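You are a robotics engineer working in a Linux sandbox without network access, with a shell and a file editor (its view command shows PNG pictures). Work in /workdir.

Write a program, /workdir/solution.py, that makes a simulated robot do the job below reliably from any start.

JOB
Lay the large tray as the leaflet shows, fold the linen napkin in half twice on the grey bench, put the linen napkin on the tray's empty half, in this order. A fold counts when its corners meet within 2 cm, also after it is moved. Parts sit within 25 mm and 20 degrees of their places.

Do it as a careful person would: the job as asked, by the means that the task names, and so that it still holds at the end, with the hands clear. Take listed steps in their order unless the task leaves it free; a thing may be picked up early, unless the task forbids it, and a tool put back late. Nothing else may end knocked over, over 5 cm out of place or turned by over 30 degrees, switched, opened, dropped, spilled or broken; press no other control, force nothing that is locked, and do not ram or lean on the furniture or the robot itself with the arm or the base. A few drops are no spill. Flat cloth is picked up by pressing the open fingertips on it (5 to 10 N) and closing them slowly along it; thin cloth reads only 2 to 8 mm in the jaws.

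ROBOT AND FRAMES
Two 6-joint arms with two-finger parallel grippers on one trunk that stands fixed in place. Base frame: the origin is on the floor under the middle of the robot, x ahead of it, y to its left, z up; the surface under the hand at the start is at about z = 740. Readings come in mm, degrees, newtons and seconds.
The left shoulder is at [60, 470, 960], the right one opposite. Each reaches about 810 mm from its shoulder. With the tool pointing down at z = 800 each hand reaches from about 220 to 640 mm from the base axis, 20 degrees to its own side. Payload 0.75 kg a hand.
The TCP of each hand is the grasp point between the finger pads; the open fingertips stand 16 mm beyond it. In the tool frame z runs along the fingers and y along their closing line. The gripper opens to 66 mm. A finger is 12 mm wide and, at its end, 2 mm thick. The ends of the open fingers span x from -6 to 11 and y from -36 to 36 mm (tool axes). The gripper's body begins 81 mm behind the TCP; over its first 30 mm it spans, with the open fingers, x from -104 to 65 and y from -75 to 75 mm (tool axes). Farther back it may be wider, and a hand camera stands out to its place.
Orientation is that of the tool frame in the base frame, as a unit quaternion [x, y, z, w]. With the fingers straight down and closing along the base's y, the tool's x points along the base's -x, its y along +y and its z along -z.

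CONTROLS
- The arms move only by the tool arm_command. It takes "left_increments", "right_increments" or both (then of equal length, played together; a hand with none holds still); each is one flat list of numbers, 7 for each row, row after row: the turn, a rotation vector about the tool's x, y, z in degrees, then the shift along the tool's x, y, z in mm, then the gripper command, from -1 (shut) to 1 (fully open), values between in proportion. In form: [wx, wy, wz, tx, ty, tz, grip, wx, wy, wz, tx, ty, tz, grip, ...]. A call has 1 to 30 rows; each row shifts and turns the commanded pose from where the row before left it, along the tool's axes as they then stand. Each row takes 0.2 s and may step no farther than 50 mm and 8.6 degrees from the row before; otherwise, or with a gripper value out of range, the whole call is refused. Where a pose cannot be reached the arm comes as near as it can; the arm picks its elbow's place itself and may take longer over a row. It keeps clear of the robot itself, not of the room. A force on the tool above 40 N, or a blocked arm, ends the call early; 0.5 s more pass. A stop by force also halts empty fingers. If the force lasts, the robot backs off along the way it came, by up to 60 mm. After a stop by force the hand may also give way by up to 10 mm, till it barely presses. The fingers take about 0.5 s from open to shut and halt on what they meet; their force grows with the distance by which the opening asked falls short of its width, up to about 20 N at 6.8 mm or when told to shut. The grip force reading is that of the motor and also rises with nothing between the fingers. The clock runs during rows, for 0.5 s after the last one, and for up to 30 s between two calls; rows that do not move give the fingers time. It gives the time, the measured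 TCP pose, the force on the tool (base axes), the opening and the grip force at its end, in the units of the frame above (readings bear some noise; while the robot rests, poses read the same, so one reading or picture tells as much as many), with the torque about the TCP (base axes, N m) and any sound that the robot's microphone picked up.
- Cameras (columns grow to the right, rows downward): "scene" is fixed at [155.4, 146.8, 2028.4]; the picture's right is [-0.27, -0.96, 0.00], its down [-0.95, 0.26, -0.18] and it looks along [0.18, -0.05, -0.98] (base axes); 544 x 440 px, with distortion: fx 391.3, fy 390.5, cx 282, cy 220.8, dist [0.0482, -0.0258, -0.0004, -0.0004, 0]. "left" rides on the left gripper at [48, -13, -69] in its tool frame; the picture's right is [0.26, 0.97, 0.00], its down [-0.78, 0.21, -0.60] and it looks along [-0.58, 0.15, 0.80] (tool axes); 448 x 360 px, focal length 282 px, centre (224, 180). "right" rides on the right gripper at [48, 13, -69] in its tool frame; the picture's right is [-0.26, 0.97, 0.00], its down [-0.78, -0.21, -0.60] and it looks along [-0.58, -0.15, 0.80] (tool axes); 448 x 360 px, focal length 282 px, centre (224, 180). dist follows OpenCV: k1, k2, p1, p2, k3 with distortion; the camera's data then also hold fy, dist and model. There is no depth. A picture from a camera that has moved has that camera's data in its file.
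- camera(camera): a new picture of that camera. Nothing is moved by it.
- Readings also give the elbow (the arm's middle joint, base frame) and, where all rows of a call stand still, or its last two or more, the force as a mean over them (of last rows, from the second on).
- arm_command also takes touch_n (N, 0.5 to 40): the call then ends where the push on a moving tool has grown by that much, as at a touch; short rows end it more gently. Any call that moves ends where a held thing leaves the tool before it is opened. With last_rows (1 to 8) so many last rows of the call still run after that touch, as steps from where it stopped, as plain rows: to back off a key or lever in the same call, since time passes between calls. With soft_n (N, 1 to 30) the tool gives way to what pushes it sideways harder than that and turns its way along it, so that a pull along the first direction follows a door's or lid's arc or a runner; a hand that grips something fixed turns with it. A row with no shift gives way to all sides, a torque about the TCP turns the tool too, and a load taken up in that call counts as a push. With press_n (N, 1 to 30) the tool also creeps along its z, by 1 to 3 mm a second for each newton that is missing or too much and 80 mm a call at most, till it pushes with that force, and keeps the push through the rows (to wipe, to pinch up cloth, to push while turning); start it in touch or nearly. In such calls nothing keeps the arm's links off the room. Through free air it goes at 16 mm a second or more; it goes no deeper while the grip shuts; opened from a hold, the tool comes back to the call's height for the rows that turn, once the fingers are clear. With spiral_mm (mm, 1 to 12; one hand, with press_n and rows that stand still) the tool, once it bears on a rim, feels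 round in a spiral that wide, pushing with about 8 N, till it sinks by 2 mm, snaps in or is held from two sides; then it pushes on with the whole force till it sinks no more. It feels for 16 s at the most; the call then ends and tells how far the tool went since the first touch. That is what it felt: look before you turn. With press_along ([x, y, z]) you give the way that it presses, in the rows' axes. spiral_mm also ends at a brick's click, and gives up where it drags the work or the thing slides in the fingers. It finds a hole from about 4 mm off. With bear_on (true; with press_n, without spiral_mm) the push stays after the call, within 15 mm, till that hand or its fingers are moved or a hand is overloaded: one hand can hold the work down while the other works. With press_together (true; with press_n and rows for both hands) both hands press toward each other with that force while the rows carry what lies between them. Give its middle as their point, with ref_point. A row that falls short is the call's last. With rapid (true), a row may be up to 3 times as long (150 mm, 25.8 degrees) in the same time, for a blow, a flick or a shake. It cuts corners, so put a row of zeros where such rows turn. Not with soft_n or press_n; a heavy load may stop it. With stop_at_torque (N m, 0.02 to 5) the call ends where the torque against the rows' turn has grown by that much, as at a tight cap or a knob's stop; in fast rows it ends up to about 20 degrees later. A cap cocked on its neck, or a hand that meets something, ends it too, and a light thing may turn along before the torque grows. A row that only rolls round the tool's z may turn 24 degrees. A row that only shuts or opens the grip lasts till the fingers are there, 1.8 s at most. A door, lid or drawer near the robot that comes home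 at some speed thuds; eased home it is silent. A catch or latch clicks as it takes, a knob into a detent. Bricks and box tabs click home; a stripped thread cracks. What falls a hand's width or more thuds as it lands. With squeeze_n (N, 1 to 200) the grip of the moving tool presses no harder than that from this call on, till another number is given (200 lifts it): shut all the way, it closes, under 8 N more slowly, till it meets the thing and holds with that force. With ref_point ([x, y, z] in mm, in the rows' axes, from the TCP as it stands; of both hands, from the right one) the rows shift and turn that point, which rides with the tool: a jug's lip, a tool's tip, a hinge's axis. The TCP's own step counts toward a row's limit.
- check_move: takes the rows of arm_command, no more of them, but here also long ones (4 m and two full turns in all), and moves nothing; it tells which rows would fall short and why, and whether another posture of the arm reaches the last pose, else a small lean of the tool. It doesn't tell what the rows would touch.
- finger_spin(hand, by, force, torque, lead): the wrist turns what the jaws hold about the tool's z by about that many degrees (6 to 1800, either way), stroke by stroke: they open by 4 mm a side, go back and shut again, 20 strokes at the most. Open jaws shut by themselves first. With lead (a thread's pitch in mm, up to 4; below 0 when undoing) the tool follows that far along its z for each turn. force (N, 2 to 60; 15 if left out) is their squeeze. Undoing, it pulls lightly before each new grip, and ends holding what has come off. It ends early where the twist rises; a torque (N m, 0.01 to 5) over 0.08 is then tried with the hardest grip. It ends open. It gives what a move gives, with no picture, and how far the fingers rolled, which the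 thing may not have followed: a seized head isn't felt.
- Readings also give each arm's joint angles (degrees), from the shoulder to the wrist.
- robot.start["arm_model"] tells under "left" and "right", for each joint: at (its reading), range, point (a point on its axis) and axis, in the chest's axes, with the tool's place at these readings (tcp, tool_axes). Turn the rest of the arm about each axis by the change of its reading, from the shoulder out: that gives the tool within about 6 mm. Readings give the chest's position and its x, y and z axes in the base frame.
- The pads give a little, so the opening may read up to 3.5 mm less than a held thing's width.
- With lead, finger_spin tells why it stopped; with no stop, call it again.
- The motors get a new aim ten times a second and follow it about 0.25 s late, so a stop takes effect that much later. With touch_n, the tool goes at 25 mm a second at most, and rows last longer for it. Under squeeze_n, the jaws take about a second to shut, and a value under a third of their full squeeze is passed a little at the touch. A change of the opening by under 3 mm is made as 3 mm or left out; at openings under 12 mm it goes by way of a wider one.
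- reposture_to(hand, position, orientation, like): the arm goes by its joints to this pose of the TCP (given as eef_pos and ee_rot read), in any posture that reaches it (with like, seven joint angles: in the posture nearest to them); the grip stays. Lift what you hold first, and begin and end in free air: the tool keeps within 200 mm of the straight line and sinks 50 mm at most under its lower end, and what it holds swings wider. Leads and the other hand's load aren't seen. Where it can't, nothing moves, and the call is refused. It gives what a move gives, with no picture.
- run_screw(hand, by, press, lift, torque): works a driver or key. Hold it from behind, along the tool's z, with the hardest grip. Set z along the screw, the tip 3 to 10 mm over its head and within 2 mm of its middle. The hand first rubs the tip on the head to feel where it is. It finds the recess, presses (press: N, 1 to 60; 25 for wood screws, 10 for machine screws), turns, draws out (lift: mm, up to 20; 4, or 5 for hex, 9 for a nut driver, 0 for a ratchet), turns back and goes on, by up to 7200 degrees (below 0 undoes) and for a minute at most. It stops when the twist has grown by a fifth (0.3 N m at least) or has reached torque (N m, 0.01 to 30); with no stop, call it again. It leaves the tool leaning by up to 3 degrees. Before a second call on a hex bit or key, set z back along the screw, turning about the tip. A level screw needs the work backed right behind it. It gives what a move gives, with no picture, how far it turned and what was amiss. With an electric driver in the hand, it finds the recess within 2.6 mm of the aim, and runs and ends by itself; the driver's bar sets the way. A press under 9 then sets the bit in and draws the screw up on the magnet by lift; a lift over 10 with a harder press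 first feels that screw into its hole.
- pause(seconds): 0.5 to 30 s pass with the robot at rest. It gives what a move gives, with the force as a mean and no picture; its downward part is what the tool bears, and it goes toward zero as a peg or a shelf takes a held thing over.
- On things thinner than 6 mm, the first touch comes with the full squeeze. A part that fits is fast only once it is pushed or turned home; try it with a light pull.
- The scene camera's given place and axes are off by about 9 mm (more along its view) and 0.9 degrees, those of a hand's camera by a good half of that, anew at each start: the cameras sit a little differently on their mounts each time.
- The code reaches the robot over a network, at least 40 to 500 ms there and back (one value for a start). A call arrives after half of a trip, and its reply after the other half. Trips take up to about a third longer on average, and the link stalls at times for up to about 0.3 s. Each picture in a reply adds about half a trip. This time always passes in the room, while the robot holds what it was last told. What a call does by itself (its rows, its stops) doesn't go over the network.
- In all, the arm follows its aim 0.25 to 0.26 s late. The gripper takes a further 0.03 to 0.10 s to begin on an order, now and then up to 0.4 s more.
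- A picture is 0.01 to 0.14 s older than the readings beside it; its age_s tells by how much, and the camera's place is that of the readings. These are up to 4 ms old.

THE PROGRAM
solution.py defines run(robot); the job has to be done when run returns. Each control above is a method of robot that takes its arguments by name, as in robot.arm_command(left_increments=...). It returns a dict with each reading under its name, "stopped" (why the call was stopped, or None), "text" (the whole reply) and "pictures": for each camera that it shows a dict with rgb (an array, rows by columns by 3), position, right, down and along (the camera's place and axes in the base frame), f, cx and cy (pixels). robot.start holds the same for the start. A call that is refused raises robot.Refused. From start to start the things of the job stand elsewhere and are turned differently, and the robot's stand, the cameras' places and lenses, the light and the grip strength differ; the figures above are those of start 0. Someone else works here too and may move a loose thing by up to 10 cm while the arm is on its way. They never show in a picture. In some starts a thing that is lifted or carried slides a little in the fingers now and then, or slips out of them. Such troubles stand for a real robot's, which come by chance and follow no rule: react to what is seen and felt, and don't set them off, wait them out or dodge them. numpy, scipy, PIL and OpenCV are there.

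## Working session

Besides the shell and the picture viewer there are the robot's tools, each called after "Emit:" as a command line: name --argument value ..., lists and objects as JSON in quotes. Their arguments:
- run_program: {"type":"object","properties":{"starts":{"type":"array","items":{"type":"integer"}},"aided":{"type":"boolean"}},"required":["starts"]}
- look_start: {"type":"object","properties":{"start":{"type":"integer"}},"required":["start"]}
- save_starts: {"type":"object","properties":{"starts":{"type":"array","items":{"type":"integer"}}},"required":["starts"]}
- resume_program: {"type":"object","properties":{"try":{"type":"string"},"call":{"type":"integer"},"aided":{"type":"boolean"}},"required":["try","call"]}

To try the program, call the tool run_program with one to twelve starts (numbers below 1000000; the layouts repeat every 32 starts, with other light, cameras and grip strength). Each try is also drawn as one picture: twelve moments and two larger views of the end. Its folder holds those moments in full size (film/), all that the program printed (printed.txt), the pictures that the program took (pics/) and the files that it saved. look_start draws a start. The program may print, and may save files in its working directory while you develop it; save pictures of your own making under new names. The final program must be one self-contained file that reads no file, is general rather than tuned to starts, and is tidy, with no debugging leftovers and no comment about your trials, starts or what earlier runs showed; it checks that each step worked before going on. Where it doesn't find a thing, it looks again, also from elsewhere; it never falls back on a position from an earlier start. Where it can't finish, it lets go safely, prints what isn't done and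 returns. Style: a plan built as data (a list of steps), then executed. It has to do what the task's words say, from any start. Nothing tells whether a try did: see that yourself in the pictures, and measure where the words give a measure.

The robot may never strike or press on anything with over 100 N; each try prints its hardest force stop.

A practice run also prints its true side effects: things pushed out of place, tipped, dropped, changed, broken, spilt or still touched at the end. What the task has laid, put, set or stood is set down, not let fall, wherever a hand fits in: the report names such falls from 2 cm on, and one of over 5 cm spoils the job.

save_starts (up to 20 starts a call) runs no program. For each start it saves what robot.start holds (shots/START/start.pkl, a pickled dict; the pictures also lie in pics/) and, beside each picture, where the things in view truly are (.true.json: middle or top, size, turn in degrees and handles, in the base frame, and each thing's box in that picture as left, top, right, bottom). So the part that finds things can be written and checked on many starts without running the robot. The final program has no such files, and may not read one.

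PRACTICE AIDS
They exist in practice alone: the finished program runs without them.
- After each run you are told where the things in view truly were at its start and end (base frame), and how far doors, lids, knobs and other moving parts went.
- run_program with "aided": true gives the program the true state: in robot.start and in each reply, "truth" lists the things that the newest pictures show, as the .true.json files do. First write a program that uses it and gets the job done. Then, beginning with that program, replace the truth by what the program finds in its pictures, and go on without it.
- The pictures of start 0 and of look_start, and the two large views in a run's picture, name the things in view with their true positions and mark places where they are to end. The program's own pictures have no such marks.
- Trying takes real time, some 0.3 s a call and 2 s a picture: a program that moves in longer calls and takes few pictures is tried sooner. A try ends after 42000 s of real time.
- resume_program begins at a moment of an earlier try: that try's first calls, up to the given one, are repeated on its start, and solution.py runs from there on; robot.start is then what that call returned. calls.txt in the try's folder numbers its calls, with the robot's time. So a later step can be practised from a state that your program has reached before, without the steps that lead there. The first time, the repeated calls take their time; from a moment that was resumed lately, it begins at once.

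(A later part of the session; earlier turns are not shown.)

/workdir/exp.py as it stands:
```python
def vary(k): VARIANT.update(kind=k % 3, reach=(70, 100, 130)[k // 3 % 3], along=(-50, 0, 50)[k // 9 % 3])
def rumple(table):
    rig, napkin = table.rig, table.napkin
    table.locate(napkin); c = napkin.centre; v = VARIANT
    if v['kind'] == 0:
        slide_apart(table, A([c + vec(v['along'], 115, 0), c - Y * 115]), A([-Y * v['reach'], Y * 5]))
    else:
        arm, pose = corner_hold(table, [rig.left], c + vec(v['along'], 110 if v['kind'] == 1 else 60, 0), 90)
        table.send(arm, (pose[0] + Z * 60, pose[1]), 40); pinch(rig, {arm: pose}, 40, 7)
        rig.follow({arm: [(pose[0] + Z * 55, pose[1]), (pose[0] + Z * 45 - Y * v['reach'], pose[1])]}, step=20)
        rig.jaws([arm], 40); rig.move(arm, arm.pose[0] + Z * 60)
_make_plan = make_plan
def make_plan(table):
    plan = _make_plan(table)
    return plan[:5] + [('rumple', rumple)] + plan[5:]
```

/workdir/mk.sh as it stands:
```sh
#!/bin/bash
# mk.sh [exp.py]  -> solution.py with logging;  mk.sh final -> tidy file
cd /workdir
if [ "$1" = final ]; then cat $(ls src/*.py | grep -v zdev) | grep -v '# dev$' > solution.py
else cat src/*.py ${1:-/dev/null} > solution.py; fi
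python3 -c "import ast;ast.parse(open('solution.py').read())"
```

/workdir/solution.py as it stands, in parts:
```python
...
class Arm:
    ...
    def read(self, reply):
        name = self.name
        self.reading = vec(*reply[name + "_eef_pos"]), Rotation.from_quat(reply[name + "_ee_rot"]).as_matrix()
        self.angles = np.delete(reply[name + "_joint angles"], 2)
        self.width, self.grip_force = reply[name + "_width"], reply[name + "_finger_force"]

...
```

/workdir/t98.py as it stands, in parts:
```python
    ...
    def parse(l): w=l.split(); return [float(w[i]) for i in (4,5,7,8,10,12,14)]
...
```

```bash
cd /workdir && ./mk.sh final && wc -l solution.py && python3 -c "import ast;ast.parse(open('solution.py').read());print('ok')" && grep -n "dev\b\|truth\|open(" solution.py | head
```

```text
1676 solution.py
ok
```

Emit:
run_program --starts '[2000,2001,2002,2003,2004,2005,2006,2007,2008,2009,2010,2011]'

```text
start 2000: the program ran to its end; ended at 500 s after 217 calls; force stops 0; side effects: none; picture: runs/094_start2000/film.png
truly, at the start (base frame, mm): green saucer middle [395.0, 283.0, 751.0], turned -4.0 degrees; green cup middle [560.0, 353.0, 771.0], turned -97.0 degrees; sugar sachet middle [574.0, -117.0, 781.0], turned -82.0 degrees; linen napkin middle [400.0, 50.0, 740.0], its own corners [[255.0, 185.0, 740.0], [265.0, -95.0, 740.0], [545.0, -85.0, 740.0], [535.0, 195.0, 740.0]], 100% lying open; grey bench top [560.0, -50.0, 740.0], turned -90.0 degrees; tray's empty half top [390.0, -232.0, 748.0], turned -90.0 degrees; microwave timer dial middle [550.0, 927.0, 1007.0], turned to 0.0 degrees (shut 0.0, open 300.0); brass finial middle [400.0, -1040.0, 775.0], turned -90.0 degrees; brass finial middle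 [450.0, -1040.0, 775.0], turned -90.0 degrees; dark post middle [450.0, -1090.0, 830.0], turned -90.0 degrees
truly, at the end (base frame, mm): green saucer middle [427.0, -399.0, 759.0], turned -1.0 degrees; green cup middle [410.0, -397.0, 786.0], turned 173.0 degrees; sugar sachet middle [313.0, -404.0, 750.0], turned -180.0 degrees; linen napkin middle [401.0, -232.0, 753.0], its own corners [[353.0, -162.0, 748.0], [348.0, -170.0, 751.0], [350.0, -164.0, 750.0], [350.0, -171.0, 751.0]], 16% lying open; grey bench top [560.0, -50.0, 740.0], turned -90.0 degrees; tray's empty half top [390.0, -232.0, 748.0], turned -90.0 degrees; large wooden tray middle [390.0, -315.0, 748.0], turned -90.0 degrees
truly, parts that move: microwave timer dial turns from 0 (shut) to 300 (open) degrees: 0 at the start, 0 to 0 on the way, 0 at the end

start 2001: the program ran to its end; ended at 620 s after 254 calls; force stops 0; side effects: none; picture: runs/094_start2001/film.png
truly, at the start (base frame, mm): green saucer middle [387.0, 304.0, 751.0], turned -111.0 degrees; green cup middle [610.0, 305.0, 771.0], turned -8.0 degrees; sugar sachet middle [619.0, -268.0, 781.0], turned -100.0 degrees; linen napkin middle [432.0, -13.0, 740.0], its own corners [[284.0, 119.0, 740.0], [300.0, -161.0, 740.0], [580.0, -145.0, 740.0], [564.0, 135.0, 740.0]], 100% lying open; grey bench top [610.0, -100.0, 740.0], turned -90.0 degrees; microwave timer dial middle [600.0, 876.0, 1007.0], turned to 0.0 degrees (shut 0.0, open 300.0); brass finial middle [400.0, -1090.0, 775.0], turned -90.0 degrees
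truly, at the end (base frame, mm): green saucer middle [478.0, -451.0, 759.0], turned -109.0 degrees; green cup middle [466.0, -451.0, 786.0], turned -177.0 degrees; sugar sachet middle [361.0, -445.0, 750.0], turned -1.0 degrees; linen napkin middle [451.0, -284.0, 753.0], its own corners [[411.0, -209.0, 753.0], [404.0, -220.0, 754.0], [404.0, -214.0, 753.0], [414.0, -212.0, 752.0]], 15% lying open; grey bench top [610.0, -100.0, 740.0], turned -90.0 degrees; tray's empty half top [440.0, -282.0, 748.0], turned -90.0 degrees; large wooden tray middle [440.0, -365.0, 748.0], turned -90.0 degrees
truly, parts that move: microwave timer dial turns from 0 (shut) to 300 (open) degrees: 0 at the start, 0 to 0 on the way, 0 at the end

start 2002: the program ran to its end; ended at 571 s after 236 calls; force stops 0; side effects: none; picture: runs/094_start2002/film.png
truly, at the start (base frame, mm): green saucer middle [442.0, 325.0, 751.0], turned 33.0 degrees; green cup middle [641.0, 392.0, 771.0], turned -73.0 degrees; sugar sachet middle [687.0, -157.0, 781.0], turned -75.0 degrees; linen napkin middle [531.0, 58.0, 740.0], its own corners [[379.0, 185.0, 740.0], [404.0, -94.0, 740.0], [683.0, -69.0, 740.0], [658.0, 210.0, 740.0]], 100% lying open; grey bench top [660.0, -50.0, 740.0], turned -90.0 degrees; tray's empty half top [490.0, -232.0, 748.0], turned -90.0 degrees; brass finial middle [450.0, -1040.0, 775.0], turned -90.0 degrees; brass finial middle [500.0, -1040.0, 775.0], turned -90.0 degrees; dark post middle [450.0, -1090.0, 830.0], turned -90.0 degrees; dark post middle [500.0, -1090.0, 830.0], turned -90.0 degrees; drip needle middle [599.0, -1092.0, 805.0], turned -90.0 degrees; post board middle [520.0, -1090.0, 757.0], turned -90.0 degrees
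truly, at the end (base frame, mm): green saucer middle [525.0, -399.0, 759.0], turned 36.0 degrees; green cup middle [513.0, -398.0, 786.0], turned -179.0 degrees; sugar sachet middle [410.0, -404.0, 750.0], turned 180.0 degrees; linen napkin middle [482.0, -230.0, 754.0], its own corners [[447.0, -175.0, 748.0], [428.0, -185.0, 760.0], [426.0, -173.0, 754.0], [430.0, -173.0, 754.0]], 15% lying open; grey bench top [660.0, -50.0, 740.0], turned -90.0 degrees; tray's empty half top [490.0, -232.0, 748.0], turned -90.0 degrees

start 2003: the program ran to its end; ended at 480 s after 203 calls; force stops 0; side effects: none; picture: runs/094_start2003/film.png
truly, at the start (base frame, mm): green saucer middle [356.0, 232.0, 751.0], turned 173.0 degrees; green cup middle [553.0, 218.0, 771.0], turned -134.0 degrees; sugar sachet middle [640.0, -296.0, 781.0], turned -87.0 degrees; linen napkin middle [419.0, -49.0, 740.0], its own corners [[280.0, 92.0, 740.0], [278.0, -188.0, 740.0], [558.0, -190.0, 740.0], [560.0, 90.0, 740.0]], 100% lying open; grey bench top [610.0, -150.0, 740.0], turned -90.0 degrees; tray's empty half top [440.0, -332.0, 748.0], turned -90.0 degrees
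truly, at the end (base frame, mm): green saucer middle [478.0, -499.0, 759.0], turned 176.0 degrees; green cup middle [468.0, -493.0, 787.0], turned 172.0 degrees; sugar sachet middle [361.0, -503.0, 750.0], turned -179.0 degrees; linen napkin middle [452.0, -331.0, 752.0], its own corners [[399.0, -265.0, 748.0], [395.0, -274.0, 750.0], [393.0, -265.0, 751.0], [400.0, -269.0, 749.0]], 17% lying open; grey bench top [610.0, -150.0, 740.0], turned -90.0 degrees; tray's empty half top [440.0, -332.0, 748.0], turned -90.0 degrees; large wooden tray middle [440.0, -415.0, 748.0], turned -90.0 degrees

start 2004: the program ran to its end; ended at 516 s after 207 calls; force stops 0; side effects: none; picture: runs/094_start2004/film.png
truly, at the start (base frame, mm): green saucer middle [433.0, 304.0, 751.0], turned -156.0 degrees; green cup middle [638.0, 225.0, 771.0], turned 146.0 degrees; sugar sachet middle [619.0, -240.0, 781.0], turned -83.0 degrees; linen napkin middle [450.0, -50.0, 740.0], its own corners [[305.0, 85.0, 740.0], [315.0, -195.0, 740.0], [595.0, -185.0, 740.0], [585.0, 95.0, 740.0]], 100% lying open; grey bench top [610.0, -150.0, 740.0], turned -90.0 degrees; tray's empty half top [440.0, -332.0, 748.0], turned -90.0 degrees; large wooden tray middle [440.0, -415.0, 748.0], turned -90.0 degrees; sugar holder middle [619.0, -240.0, 752.0], turned -83.0 degrees
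truly, at the end (base frame, mm): green saucer middle [474.0, -503.0, 759.0], turned -148.0 degrees; green cup middle [459.0, -500.0, 786.0], turned -174.0 degrees; sugar sachet middle [356.0, -499.0, 750.0], turned 0.0 degrees; linen napkin middle [443.0, -324.0, 753.0], its own corners [[387.0, -254.0, 753.0], [386.0, -262.0, 753.0], [386.0, -259.0, 753.0], [388.0, -264.0, 752.0]], 18% lying open; grey bench top [610.0, -150.0, 740.0], turned -90.0 degrees; tray's empty half top [440.0, -332.0, 748.0], turned -90.0 degrees; large wooden tray middle [440.0, -415.0, 748.0], turned -90.0 degrees

start 2005: the program ran to its end; ended at 560 s after 213 calls; force stops 0; side effects: none; picture: runs/094_start2005/film.png
truly, at the start (base frame, mm): green saucer middle [400.0, 292.0, 751.0], turned -94.0 degrees; green cup middle [619.0, 289.0, 771.0], turned 80.0 degrees; sugar sachet middle [678.0, -173.0, 781.0], turned -88.0 degrees; linen napkin middle [497.0, -9.0, 740.0], its own corners [[351.0, 124.0, 740.0], [364.0, -155.0, 740.0], [643.0, -142.0, 740.0], [630.0, 137.0, 740.0]], 100% lying open; grey bench top [660.0, -100.0, 740.0], turned -90.0 degrees; tray's empty half top [490.0, -282.0, 748.0], turned -90.0 degrees; microwave timer dial middle [650.0, 876.0, 1007.0], turned to 0.0 degrees (shut 0.0, open 300.0); microwave power dial middle [650.0, 876.0, 1104.0], turned to 180.0 degrees (shut 0.0, open 180.0)
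truly, at the end (base frame, mm): green saucer middle [528.0, -443.0, 759.0], turned -92.0 degrees; green cup middle [516.0, -447.0, 787.0], turned -177.0 degrees; sugar sachet middle [414.0, -446.0, 750.0], turned 179.0 degrees; linen napkin middle [489.0, -276.0, 752.0], its own corners [[436.0, -208.0, 748.0], [436.0, -204.0, 750.0], [431.0, -205.0, 749.0], [433.0, -215.0, 749.0]], 18% lying open; grey bench top [660.0, -100.0, 740.0], turned -90.0 degrees; tray's empty half top [490.0, -282.0, 748.0], turned -90.0 degrees; large wooden tray middle [490.0, -365.0, 748.0], turned -90.0 degrees
truly, parts that move: microwave timer dial turns from 0 (shut) to 300 (open) degrees: 0 at the start, 0 to 0 on the way, 0 at the end; microwave power dial turns from 0 (shut) to 180 (open) degrees: 180 at the start, 180 to 180 on the way, 180 at the end

start 2006: the program ran to its end; ended at 545 s after 232 calls; force stops 0; side effects: none; picture: runs/094_start2006/film.png
truly, at the start (base frame, mm): green saucer middle [376.0, 236.0, 751.0], turned -69.0 degrees; green cup middle [605.0, 141.0, 771.0], turned -85.0 degrees; sugar sachet middle [582.0, -224.0, 781.0], turned -99.0 degrees; linen napkin middle [374.0, -39.0, 740.0], its own corners [[220.0, 86.0, 740.0], [249.0, -193.0, 740.0], [528.0, -164.0, 740.0], [499.0, 115.0, 740.0]], 100% lying open; grey bench top [560.0, -150.0, 740.0], turned -90.0 degrees; tray's empty half top [390.0, -332.0, 748.0], turned -90.0 degrees; large wooden tray middle [390.0, -415.0, 748.0], turned -90.0 degrees; microwave timer dial middle [550.0, 827.0, 1007.0], turned to 0.0 degrees (shut 0.0, open 300.0); sugar holder middle [582.0, -224.0, 752.0], turned -99.0 degrees; leaflet middle [757.0, -448.0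, 873.0], turned -94.0 degrees
truly, at the end (base frame, mm): green saucer middle [425.0, -497.0, 759.0], turned -70.0 degrees; green cup middle [413.0, -496.0, 786.0], turned -175.0 degrees; sugar sachet middle [309.0, -504.0, 750.0], turned -180.0 degrees; linen napkin middle [396.0, -338.0, 754.0], its own corners [[349.0, -269.0, 748.0], [348.0, -276.0, 758.0], [346.0, -272.0, 759.0], [350.0, -272.0, 757.0]], 15% lying open; grey bench top [560.0, -150.0, 740.0], turned -90.0 degrees; tray's empty half top [390.0, -332.0, 748.0], turned -90.0 degrees; large wooden tray middle [390.0, -415.0, 748.0], turned -90.0 degrees
truly, parts that move: microwave timer dial turns from 0 (shut) to 300 (open) degrees: 0 at the start, 0 to 0 on the way, 0 at the end

start 2007: the program ran to its end; ended at 526 s after 226 calls; force stops 0; side effects: none; picture: runs/094_start2007/film.png
truly, at the start (base frame, mm): green saucer middle [341.0, 288.0, 751.0], turned 15.0 degrees; green cup middle [693.0, 246.0, 771.0], turned -141.0 degrees; sugar sachet middle [593.0, -271.0, 781.0], turned -123.0 degrees; linen napkin middle [426.0, 23.0, 740.0], its own corners [[280.0, 157.0, 740.0], [292.0, -122.0, 740.0], [572.0, -111.0, 740.0], [560.0, 169.0, 740.0]], 100% lying open; grey bench top [560.0, -100.0, 740.0], turned -90.0 degrees; tray's empty half top [390.0, -282.0, 748.0], turned -90.0 degrees
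truly, at the end (base frame, mm): green saucer middle [428.0, -450.0, 759.0], turned 16.0 degrees; green cup middle [416.0, -447.0, 786.0], turned 172.0 degrees; sugar sachet middle [310.0, -454.0, 750.0], turned 180.0 degrees; linen napkin middle [389.0, -276.0, 753.0], its own corners [[325.0, -224.0, 759.0], [327.0, -230.0, 768.0], [327.0, -229.0, 767.0], [324.0, -230.0, 766.0]], 17% lying open; grey bench top [560.0, -100.0, 740.0], turned -90.0 degrees; tray's empty half top [390.0, -282.0, 748.0], turned -90.0 degrees; large wooden tray middle [390.0, -365.0, 748.0], turned -90.0 degrees

start 2008: the program ran to its end; ended at 592 s after 268 calls; force stops 0; side effects: none; picture: runs/094_start2008/film.png
truly, at the start (base frame, mm): green saucer middle [365.0, 395.0, 751.0], turned 162.0 degrees; green cup middle [672.0, 205.0, 771.0], turned 24.0 degrees; sugar sachet middle [567.0, -121.0, 781.0], turned -83.0 degrees; linen napkin middle [400.0, 100.0, 740.0], its own corners [[255.0, 235.0, 740.0], [265.0, -45.0, 740.0], [545.0, -35.0, 740.0], [535.0, 245.0, 740.0]], 100% lying open; grey bench top [560.0, 0.0, 740.0], turned -90.0 degrees; tray's empty half top [390.0, -182.0, 748.0], turned -90.0 degrees; large wooden tray middle [390.0, -265.0, 748.0], turned -90.0 degrees; sugar holder middle [567.0, -121.0, 752.0], turned -83.0 degrees; leaflet middle [707.0, -208.0, 873.0], turned -90.0 degrees
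truly, at the end (base frame, mm): green saucer middle [428.0, -347.0, 759.0], turned 162.0 degrees; green cup middle [417.0, -348.0, 787.0], turned 176.0 degrees; sugar sachet middle [312.0, -351.0, 750.0], turned 180.0 degrees; linen napkin middle [385.0, -177.0, 753.0], its own corners [[331.0, -129.0, 753.0], [341.0, -119.0, 754.0], [337.0, -122.0, 753.0], [330.0, -131.0, 756.0]], 15% lying open; grey bench top [560.0, 0.0, 740.0], turned -90.0 degrees; tray's empty half top [390.0, -182.0, 748.0], turned -90.0 degrees; large wooden tray middle [390.0, -265.0, 748.0], turned -90.0 degrees

start 2009: the program ran to its end; ended at 556 s after 224 calls; force stops 0; side effects: none; picture: runs/094_start2009/film.png
truly, at the start (base frame, mm): green saucer middle [378.0, 326.0, 751.0], turned 154.0 degrees; green cup middle [580.0, 347.0, 771.0], turned -50.0 degrees; sugar sachet middle [618.0, -240.0, 781.0], turned -82.0 degrees; linen napkin middle [491.0, 11.0, 740.0], its own corners [[333.0, 131.0, 740.0], [371.0, -147.0, 740.0], [649.0, -109.0, 740.0], [611.0, 169.0, 740.0]], 100% lying open; grey bench top [610.0, -100.0, 740.0], turned -90.0 degrees; tray's empty half top [440.0, -282.0, 748.0], turned -90.0 degrees
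truly, at the end (base frame, mm): green saucer middle [476.0, -450.0, 759.0], turned 155.0 degrees; green cup middle [464.0, -451.0, 786.0], turned -177.0 degrees; sugar sachet middle [360.0, -449.0, 750.0], turned -1.0 degrees; linen napkin middle [436.0, -283.0, 754.0], its own corners [[381.0, -220.0, 748.0], [379.0, -235.0, 749.0], [377.0, -229.0, 748.0], [383.0, -226.0, 749.0]], 17% lying open; grey bench top [610.0, -100.0, 740.0], turned -90.0 degrees; tray's empty half top [440.0, -282.0, 748.0], turned -90.0 degrees; large wooden tray middle [440.0, -365.0, 748.0], turned -90.0 degrees

start 2010: the program ran to its end; ended at 547 s after 247 calls; force stops 0; side effects: none; picture: runs/094_start2010/film.png
truly, at the start (base frame, mm): green saucer middle [342.0, 343.0, 751.0], turned 70.0 degrees; green cup middle [569.0, 315.0, 771.0], turned 39.0 degrees; sugar sachet middle [619.0, -193.0, 781.0], turned -100.0 degrees; linen napkin middle [423.0, 3.0, 740.0], its own corners [[277.0, 137.0, 740.0], [289.0, -143.0, 740.0], [569.0, -131.0, 740.0], [557.0, 149.0, 740.0]], 100% lying open; grey bench top [560.0, -100.0, 740.0], turned -90.0 degrees; tray's empty half top [390.0, -282.0, 748.0], turned -90.0 degrees; large wooden tray middle [390.0, -365.0, 748.0], turned -90.0 degrees; sugar holder middle [619.0, -193.0, 752.0], turned -100.0 degrees
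truly, at the end (base frame, mm): green saucer middle [425.0, -449.0, 759.0], turned 70.0 degrees; green cup middle [411.0, -451.0, 786.0], turned -176.0 degrees; sugar sachet middle [308.0, -449.0, 750.0], turned 0.0 degrees; linen napkin middle [385.0, -279.0, 753.0], its own corners [[329.0, -229.0, 748.0], [337.0, -237.0, 751.0], [327.0, -231.0, 748.0], [324.0, -235.0, 748.0]], 15% lying open; grey bench top [560.0, -100.0, 740.0], turned -90.0 degrees; tray's empty half top [390.0, -282.0, 748.0], turned -90.0 degrees; large wooden tray middle [390.0, -365.0, 748.0], turned -90.0 degrees

start 2011: the program ran to its end; ended at 514 s after 208 calls; force stops 0; side effects: none; picture: runs/094_start2011/film.png
truly, at the start (base frame, mm): green saucer middle [482.0, 217.0, 751.0], turned -161.0 degrees; green cup middle [692.0, 196.0, 771.0], turned -48.0 degrees; sugar sachet middle [638.0, -384.0, 781.0], turned -101.0 degrees; linen napkin middle [450.0, -100.0, 740.0], its own corners [[305.0, 35.0, 740.0], [315.0, -245.0, 740.0], [595.0, -235.0, 740.0], [585.0, 45.0, 740.0]], 100% lying open; grey bench top [610.0, -200.0, 740.0], turned -90.0 degrees; tray's empty half top [440.0, -382.0, 748.0], turned -90.0 degrees; microwave timer dial middle [600.0, 777.0, 1007.0], turned to 0.0 degrees (shut 0.0, open 300.0); microwave power dial middle [600.0, 777.0, 1104.0], turned to 180.0 degrees (shut 0.0, open 180.0); large wooden tray middle [440.0, -465.0, 748.0], turned -90.0 degrees
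truly, at the end (base frame, mm): green saucer middle [475.0, -547.0, 759.0], turned -163.0 degrees; green cup middle [458.0, -550.0, 787.0], turned 172.0 degrees; sugar sachet middle [360.0, -553.0, 750.0], turned -180.0 degrees; linen napkin middle [447.0, -384.0, 753.0], its own corners [[389.0, -321.0, 748.0], [383.0, -332.0, 750.0], [381.0, -328.0, 750.0], [386.0, -329.0, 748.0]], 16% lying open; grey bench top [610.0, -200.0, 740.0], turned -90.0 degrees; tray's empty half top [440.0, -382.0, 748.0], turned -90.0 degrees; large wooden tray middle [440.0, -465.0, 748.0], turned -90.0 degrees
truly, parts that move: microwave timer dial turns from 0 (shut) to 300 (open) degrees: 0 at the start, 0 to 0 on the way, 0 at the end; microwave power dial turns from 0 (shut) to 180 (open) degrees: 180 at the start, 180 to 180 on the way, 180 at the end
```

```bash
cd /workdir && cat > judge94.py <<'E'
import numpy as np, itertools
D={
2000:((390,-232),(427,-399),(410,-397,173),(313,-404,-180),(401,-232),[[353,-162,748],[348,-170,751],[350,-164,750],[350,-171,751]]),
2001:((440,-282),(478,-451),(466,-451,-177),(361,-445,-1),(451,-284),[[411,-209,753],[404,-220,754],[404,-214,753],[414,-212,752]]),
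2002:((490,-232),(525,-399),(513,-398,-179),(410,-404,180),(482,-230),[[447,-175,748],[428,-185,760],[426,-173,754],[430,-173,754]]),
2003:((440,-332),(478,-499),(468,-493,172),(361,-503,-179),(452,-331),[[399,-265,748],[395,-274,750],[393,-265,751],[400,-269,749]]),
2004:((440,-332),(474,-503),(459,-500,-174),(356,-499,0),(443,-324),[[387,-254,753],[386,-262,753],[386,-259,753],[388,-264,752]]),
2005:((490,-282),(528,-443),(516,-447,-177),(414,-446,179),(489,-276),[[436,-208,748],[436,-204,750],[431,-205,749],[433,-215,749]]),
2006:((390,-332),(425,-497),(413,-496,-175),(309,-504,-180),(396,-338),[[349,-269,748],[348,-276,758],[346,-272,759],[350,-272,757]]),
2007:((390,-282),(428,-450),(416,-447,172),(310,-454,180),(389,-276),[[325,-224,759],[327,-230,768],[327,-229,767],[324,-230,766]]),
2008:((390,-182),(428,-347),(417,-348,176),(312,-351,180),(385,-177),[[331,-129,753],[341,-119,754],[337,-122,753],[330,-131,756]]),
2009:((440,-282),(476,-450),(464,-451,-177),(360,-449,-1),(436,-283),[[381,-220,748],[379,-235,749],[377,-229,748],[383,-226,749]]),
2010:((390,-282),(425,-449),(411,-451,-176),(308,-449,0),(385,-279),[[329,-229,748],[337,-237,751],[327,-231,748],[324,-235,748]]),
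2011:((440,-382),(475,-547),(458,-550,172),(360,-553,-180),(447,-384),[[389,-321,748],[383,-332,750],[381,-328,750],[386,-329,748]]),
}
for k,(h,s,c,sa,n,co) in D.items():
    h=np.array(h,float);co=np.array(co,float)
    sp=max(np.linalg.norm(a-b) for a,b in itertools.combinations(co,2))
    print(k,'saucer %.0f'%np.linalg.norm(s-h-[33,-171]),'cup %.0f/%.0f on saucer %.0f'%(np.linalg.norm(c[:2]-h-[33,-171]),180-abs(c[2]),np.linalg.norm(np.array(c[:2])-s)),'sachet %.0f'%np.linalg.norm(sa[:2]-h-[-78,-171]),'napkin %.0f'%np.linalg.norm(n-h),'spread %.1f'%sp)
E
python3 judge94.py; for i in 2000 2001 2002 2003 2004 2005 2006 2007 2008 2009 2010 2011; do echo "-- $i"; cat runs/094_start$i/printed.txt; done
```

```text
2000 saucer 6 cup 14/7 on saucer 17 sachet 1 napkin 11 spread 9.9
2001 saucer 5 cup 7/3 on saucer 12 sachet 8 napkin 11 spread 13.1
2002 saucer 4 cup 11/1 on saucer 12 sachet 2 napkin 8 spread 24.6
2003 saucer 6 cup 11/8 on saucer 12 sachet 1 napkin 12 spread 10.0
2004 saucer 1 cup 14/6 on saucer 15 sachet 7 napkin 9 spread 10.1
2005 saucer 11 cup 9/3 on saucer 13 sachet 7 napkin 6 spread 11.4
2006 saucer 6 cup 12/5 on saucer 12 sachet 3 napkin 8 spread 12.2
2007 saucer 6 cup 9/8 on saucer 12 sachet 2 napkin 6 spread 11.0
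2008 saucer 8 cup 8/4 on saucer 11 sachet 2 napkin 7 spread 16.4
2009 saucer 4 cup 9/3 on saucer 12 sachet 4 napkin 4 spread 15.2
2010 saucer 4 cup 12/4 on saucer 14 sachet 6 napkin 6 spread 13.5
2011 saucer 6 cup 15/8 on saucer 17 sachet 2 napkin 7 spread 12.7
-- 2000
-- 2001
-- 2002
-- 2003
-- 2004
-- 2005
-- 2006
-- 2007
-- 2008
-- 2009
-- 2010
-- 2011
```

View /workdir/runs/094_start2002/film.png

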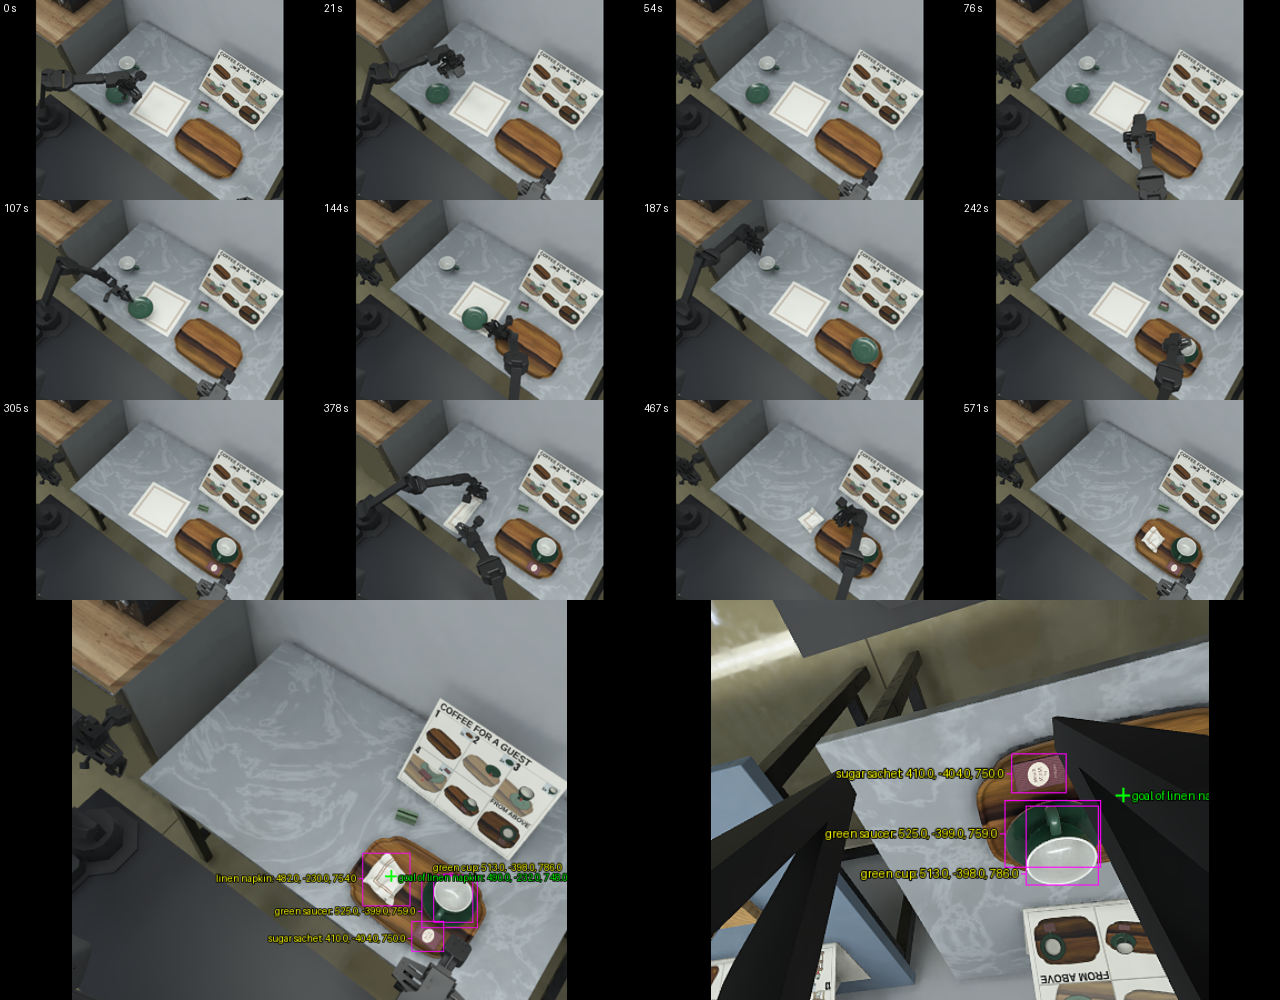

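```bash
cd /workdir && ls runs/094_start2002 && ls runs/094_start2002/pics | tail -15 && tail -45 runs/094_start2002/calls.txt | cut -c1-170; cat mont.py; for i in $(seq 2000 2011); do echo "$i $(grep -ic 'left the\|slip\|thud\|sound\|force' runs/094_start$i/calls.txt)"; done
```

```text
calls.txt
film
film.png
pics
printed.txt
solution.py
233_right.png
236_right.json
236_right.png
238_right.json
238_right.png
250_right.json
250_right.png
252_right.json
252_right.png
270_right.json
270_right.png
272_right.json
272_right.png
274_right.json
274_right.png
192 474.7 s arm_command
193 480.0 s arm_command
194 480.1 s camera
195 485.3 s arm_command
196 489.0 s arm_command
197 489.2 s camera
198 493.0 s arm_command
199 493.1 s camera
200 497.7 s arm_command
201 497.8 s camera
202 500.2 s arm_command
203 501.7 s arm_command
204 502.9 s arm_command
205 504.2 s arm_command
206 505.3 s arm_command
207 507.9 s arm_command
208 513.8 s arm_command
209 515.2 s arm_command
210 518.3 s arm_command
211 522.0 s arm_command
212 522.1 s camera
213 526.0 s arm_command
214 526.2 s camera
215 532.4 s arm_command
216 533.7 s arm_command
217 535.1 s arm_command
218 536.4 s arm_command
219 537.7 s arm_command
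220 538.7 s arm_command
221 541.2 s arm_command
222 543.2 s arm_command
223 544.7 s arm_command
224 545.7 s arm_command
225 547.2 s arm_command
226 548.5 s arm_command
227 549.9 s arm_command
228 551.0 s arm_command
229 553.0 s arm_command
230 559.1 s arm_command
231 559.3 s camera
232 563.1 s arm_command
233 563.3 s camera
234 567.2 s arm_command
235 567.3 s camera
236 571.0 s arm_command
import sys,cv2,numpy as np,glob
run,cols,sc=sys.argv[1],int(sys.argv[2]),float(sys.argv[3]); ims=[]
for a in sys.argv[4:]:
    s,k=a.split(':'); f=glob.glob(f'runs/{run}_start{s}/pics/{int(k):03d}_*.png')[0]; im=cv2.resize(cv2.imread(f),(int(448*sc),int(360*sc)),interpolation=cv2.INTER_CUBIC if sc>1 else cv2.INTER_AREA)
    cv2.putText(im,a,(4,14),0,0.5,(0,255,255),1); ims.append(im)
while len(ims)%cols: ims.append(ims[0]*0)
cv2.imwrite('tmp/a.png',np.vstack([np.hstack(ims[i:i+cols]) for i in range(0,len(ims),cols)]))
2000 0
2001 0
2002 0
2003 0
2004 0
2005 0
2006 0
2007 0
2008 0
2009 0
2010 0
2011 0
```

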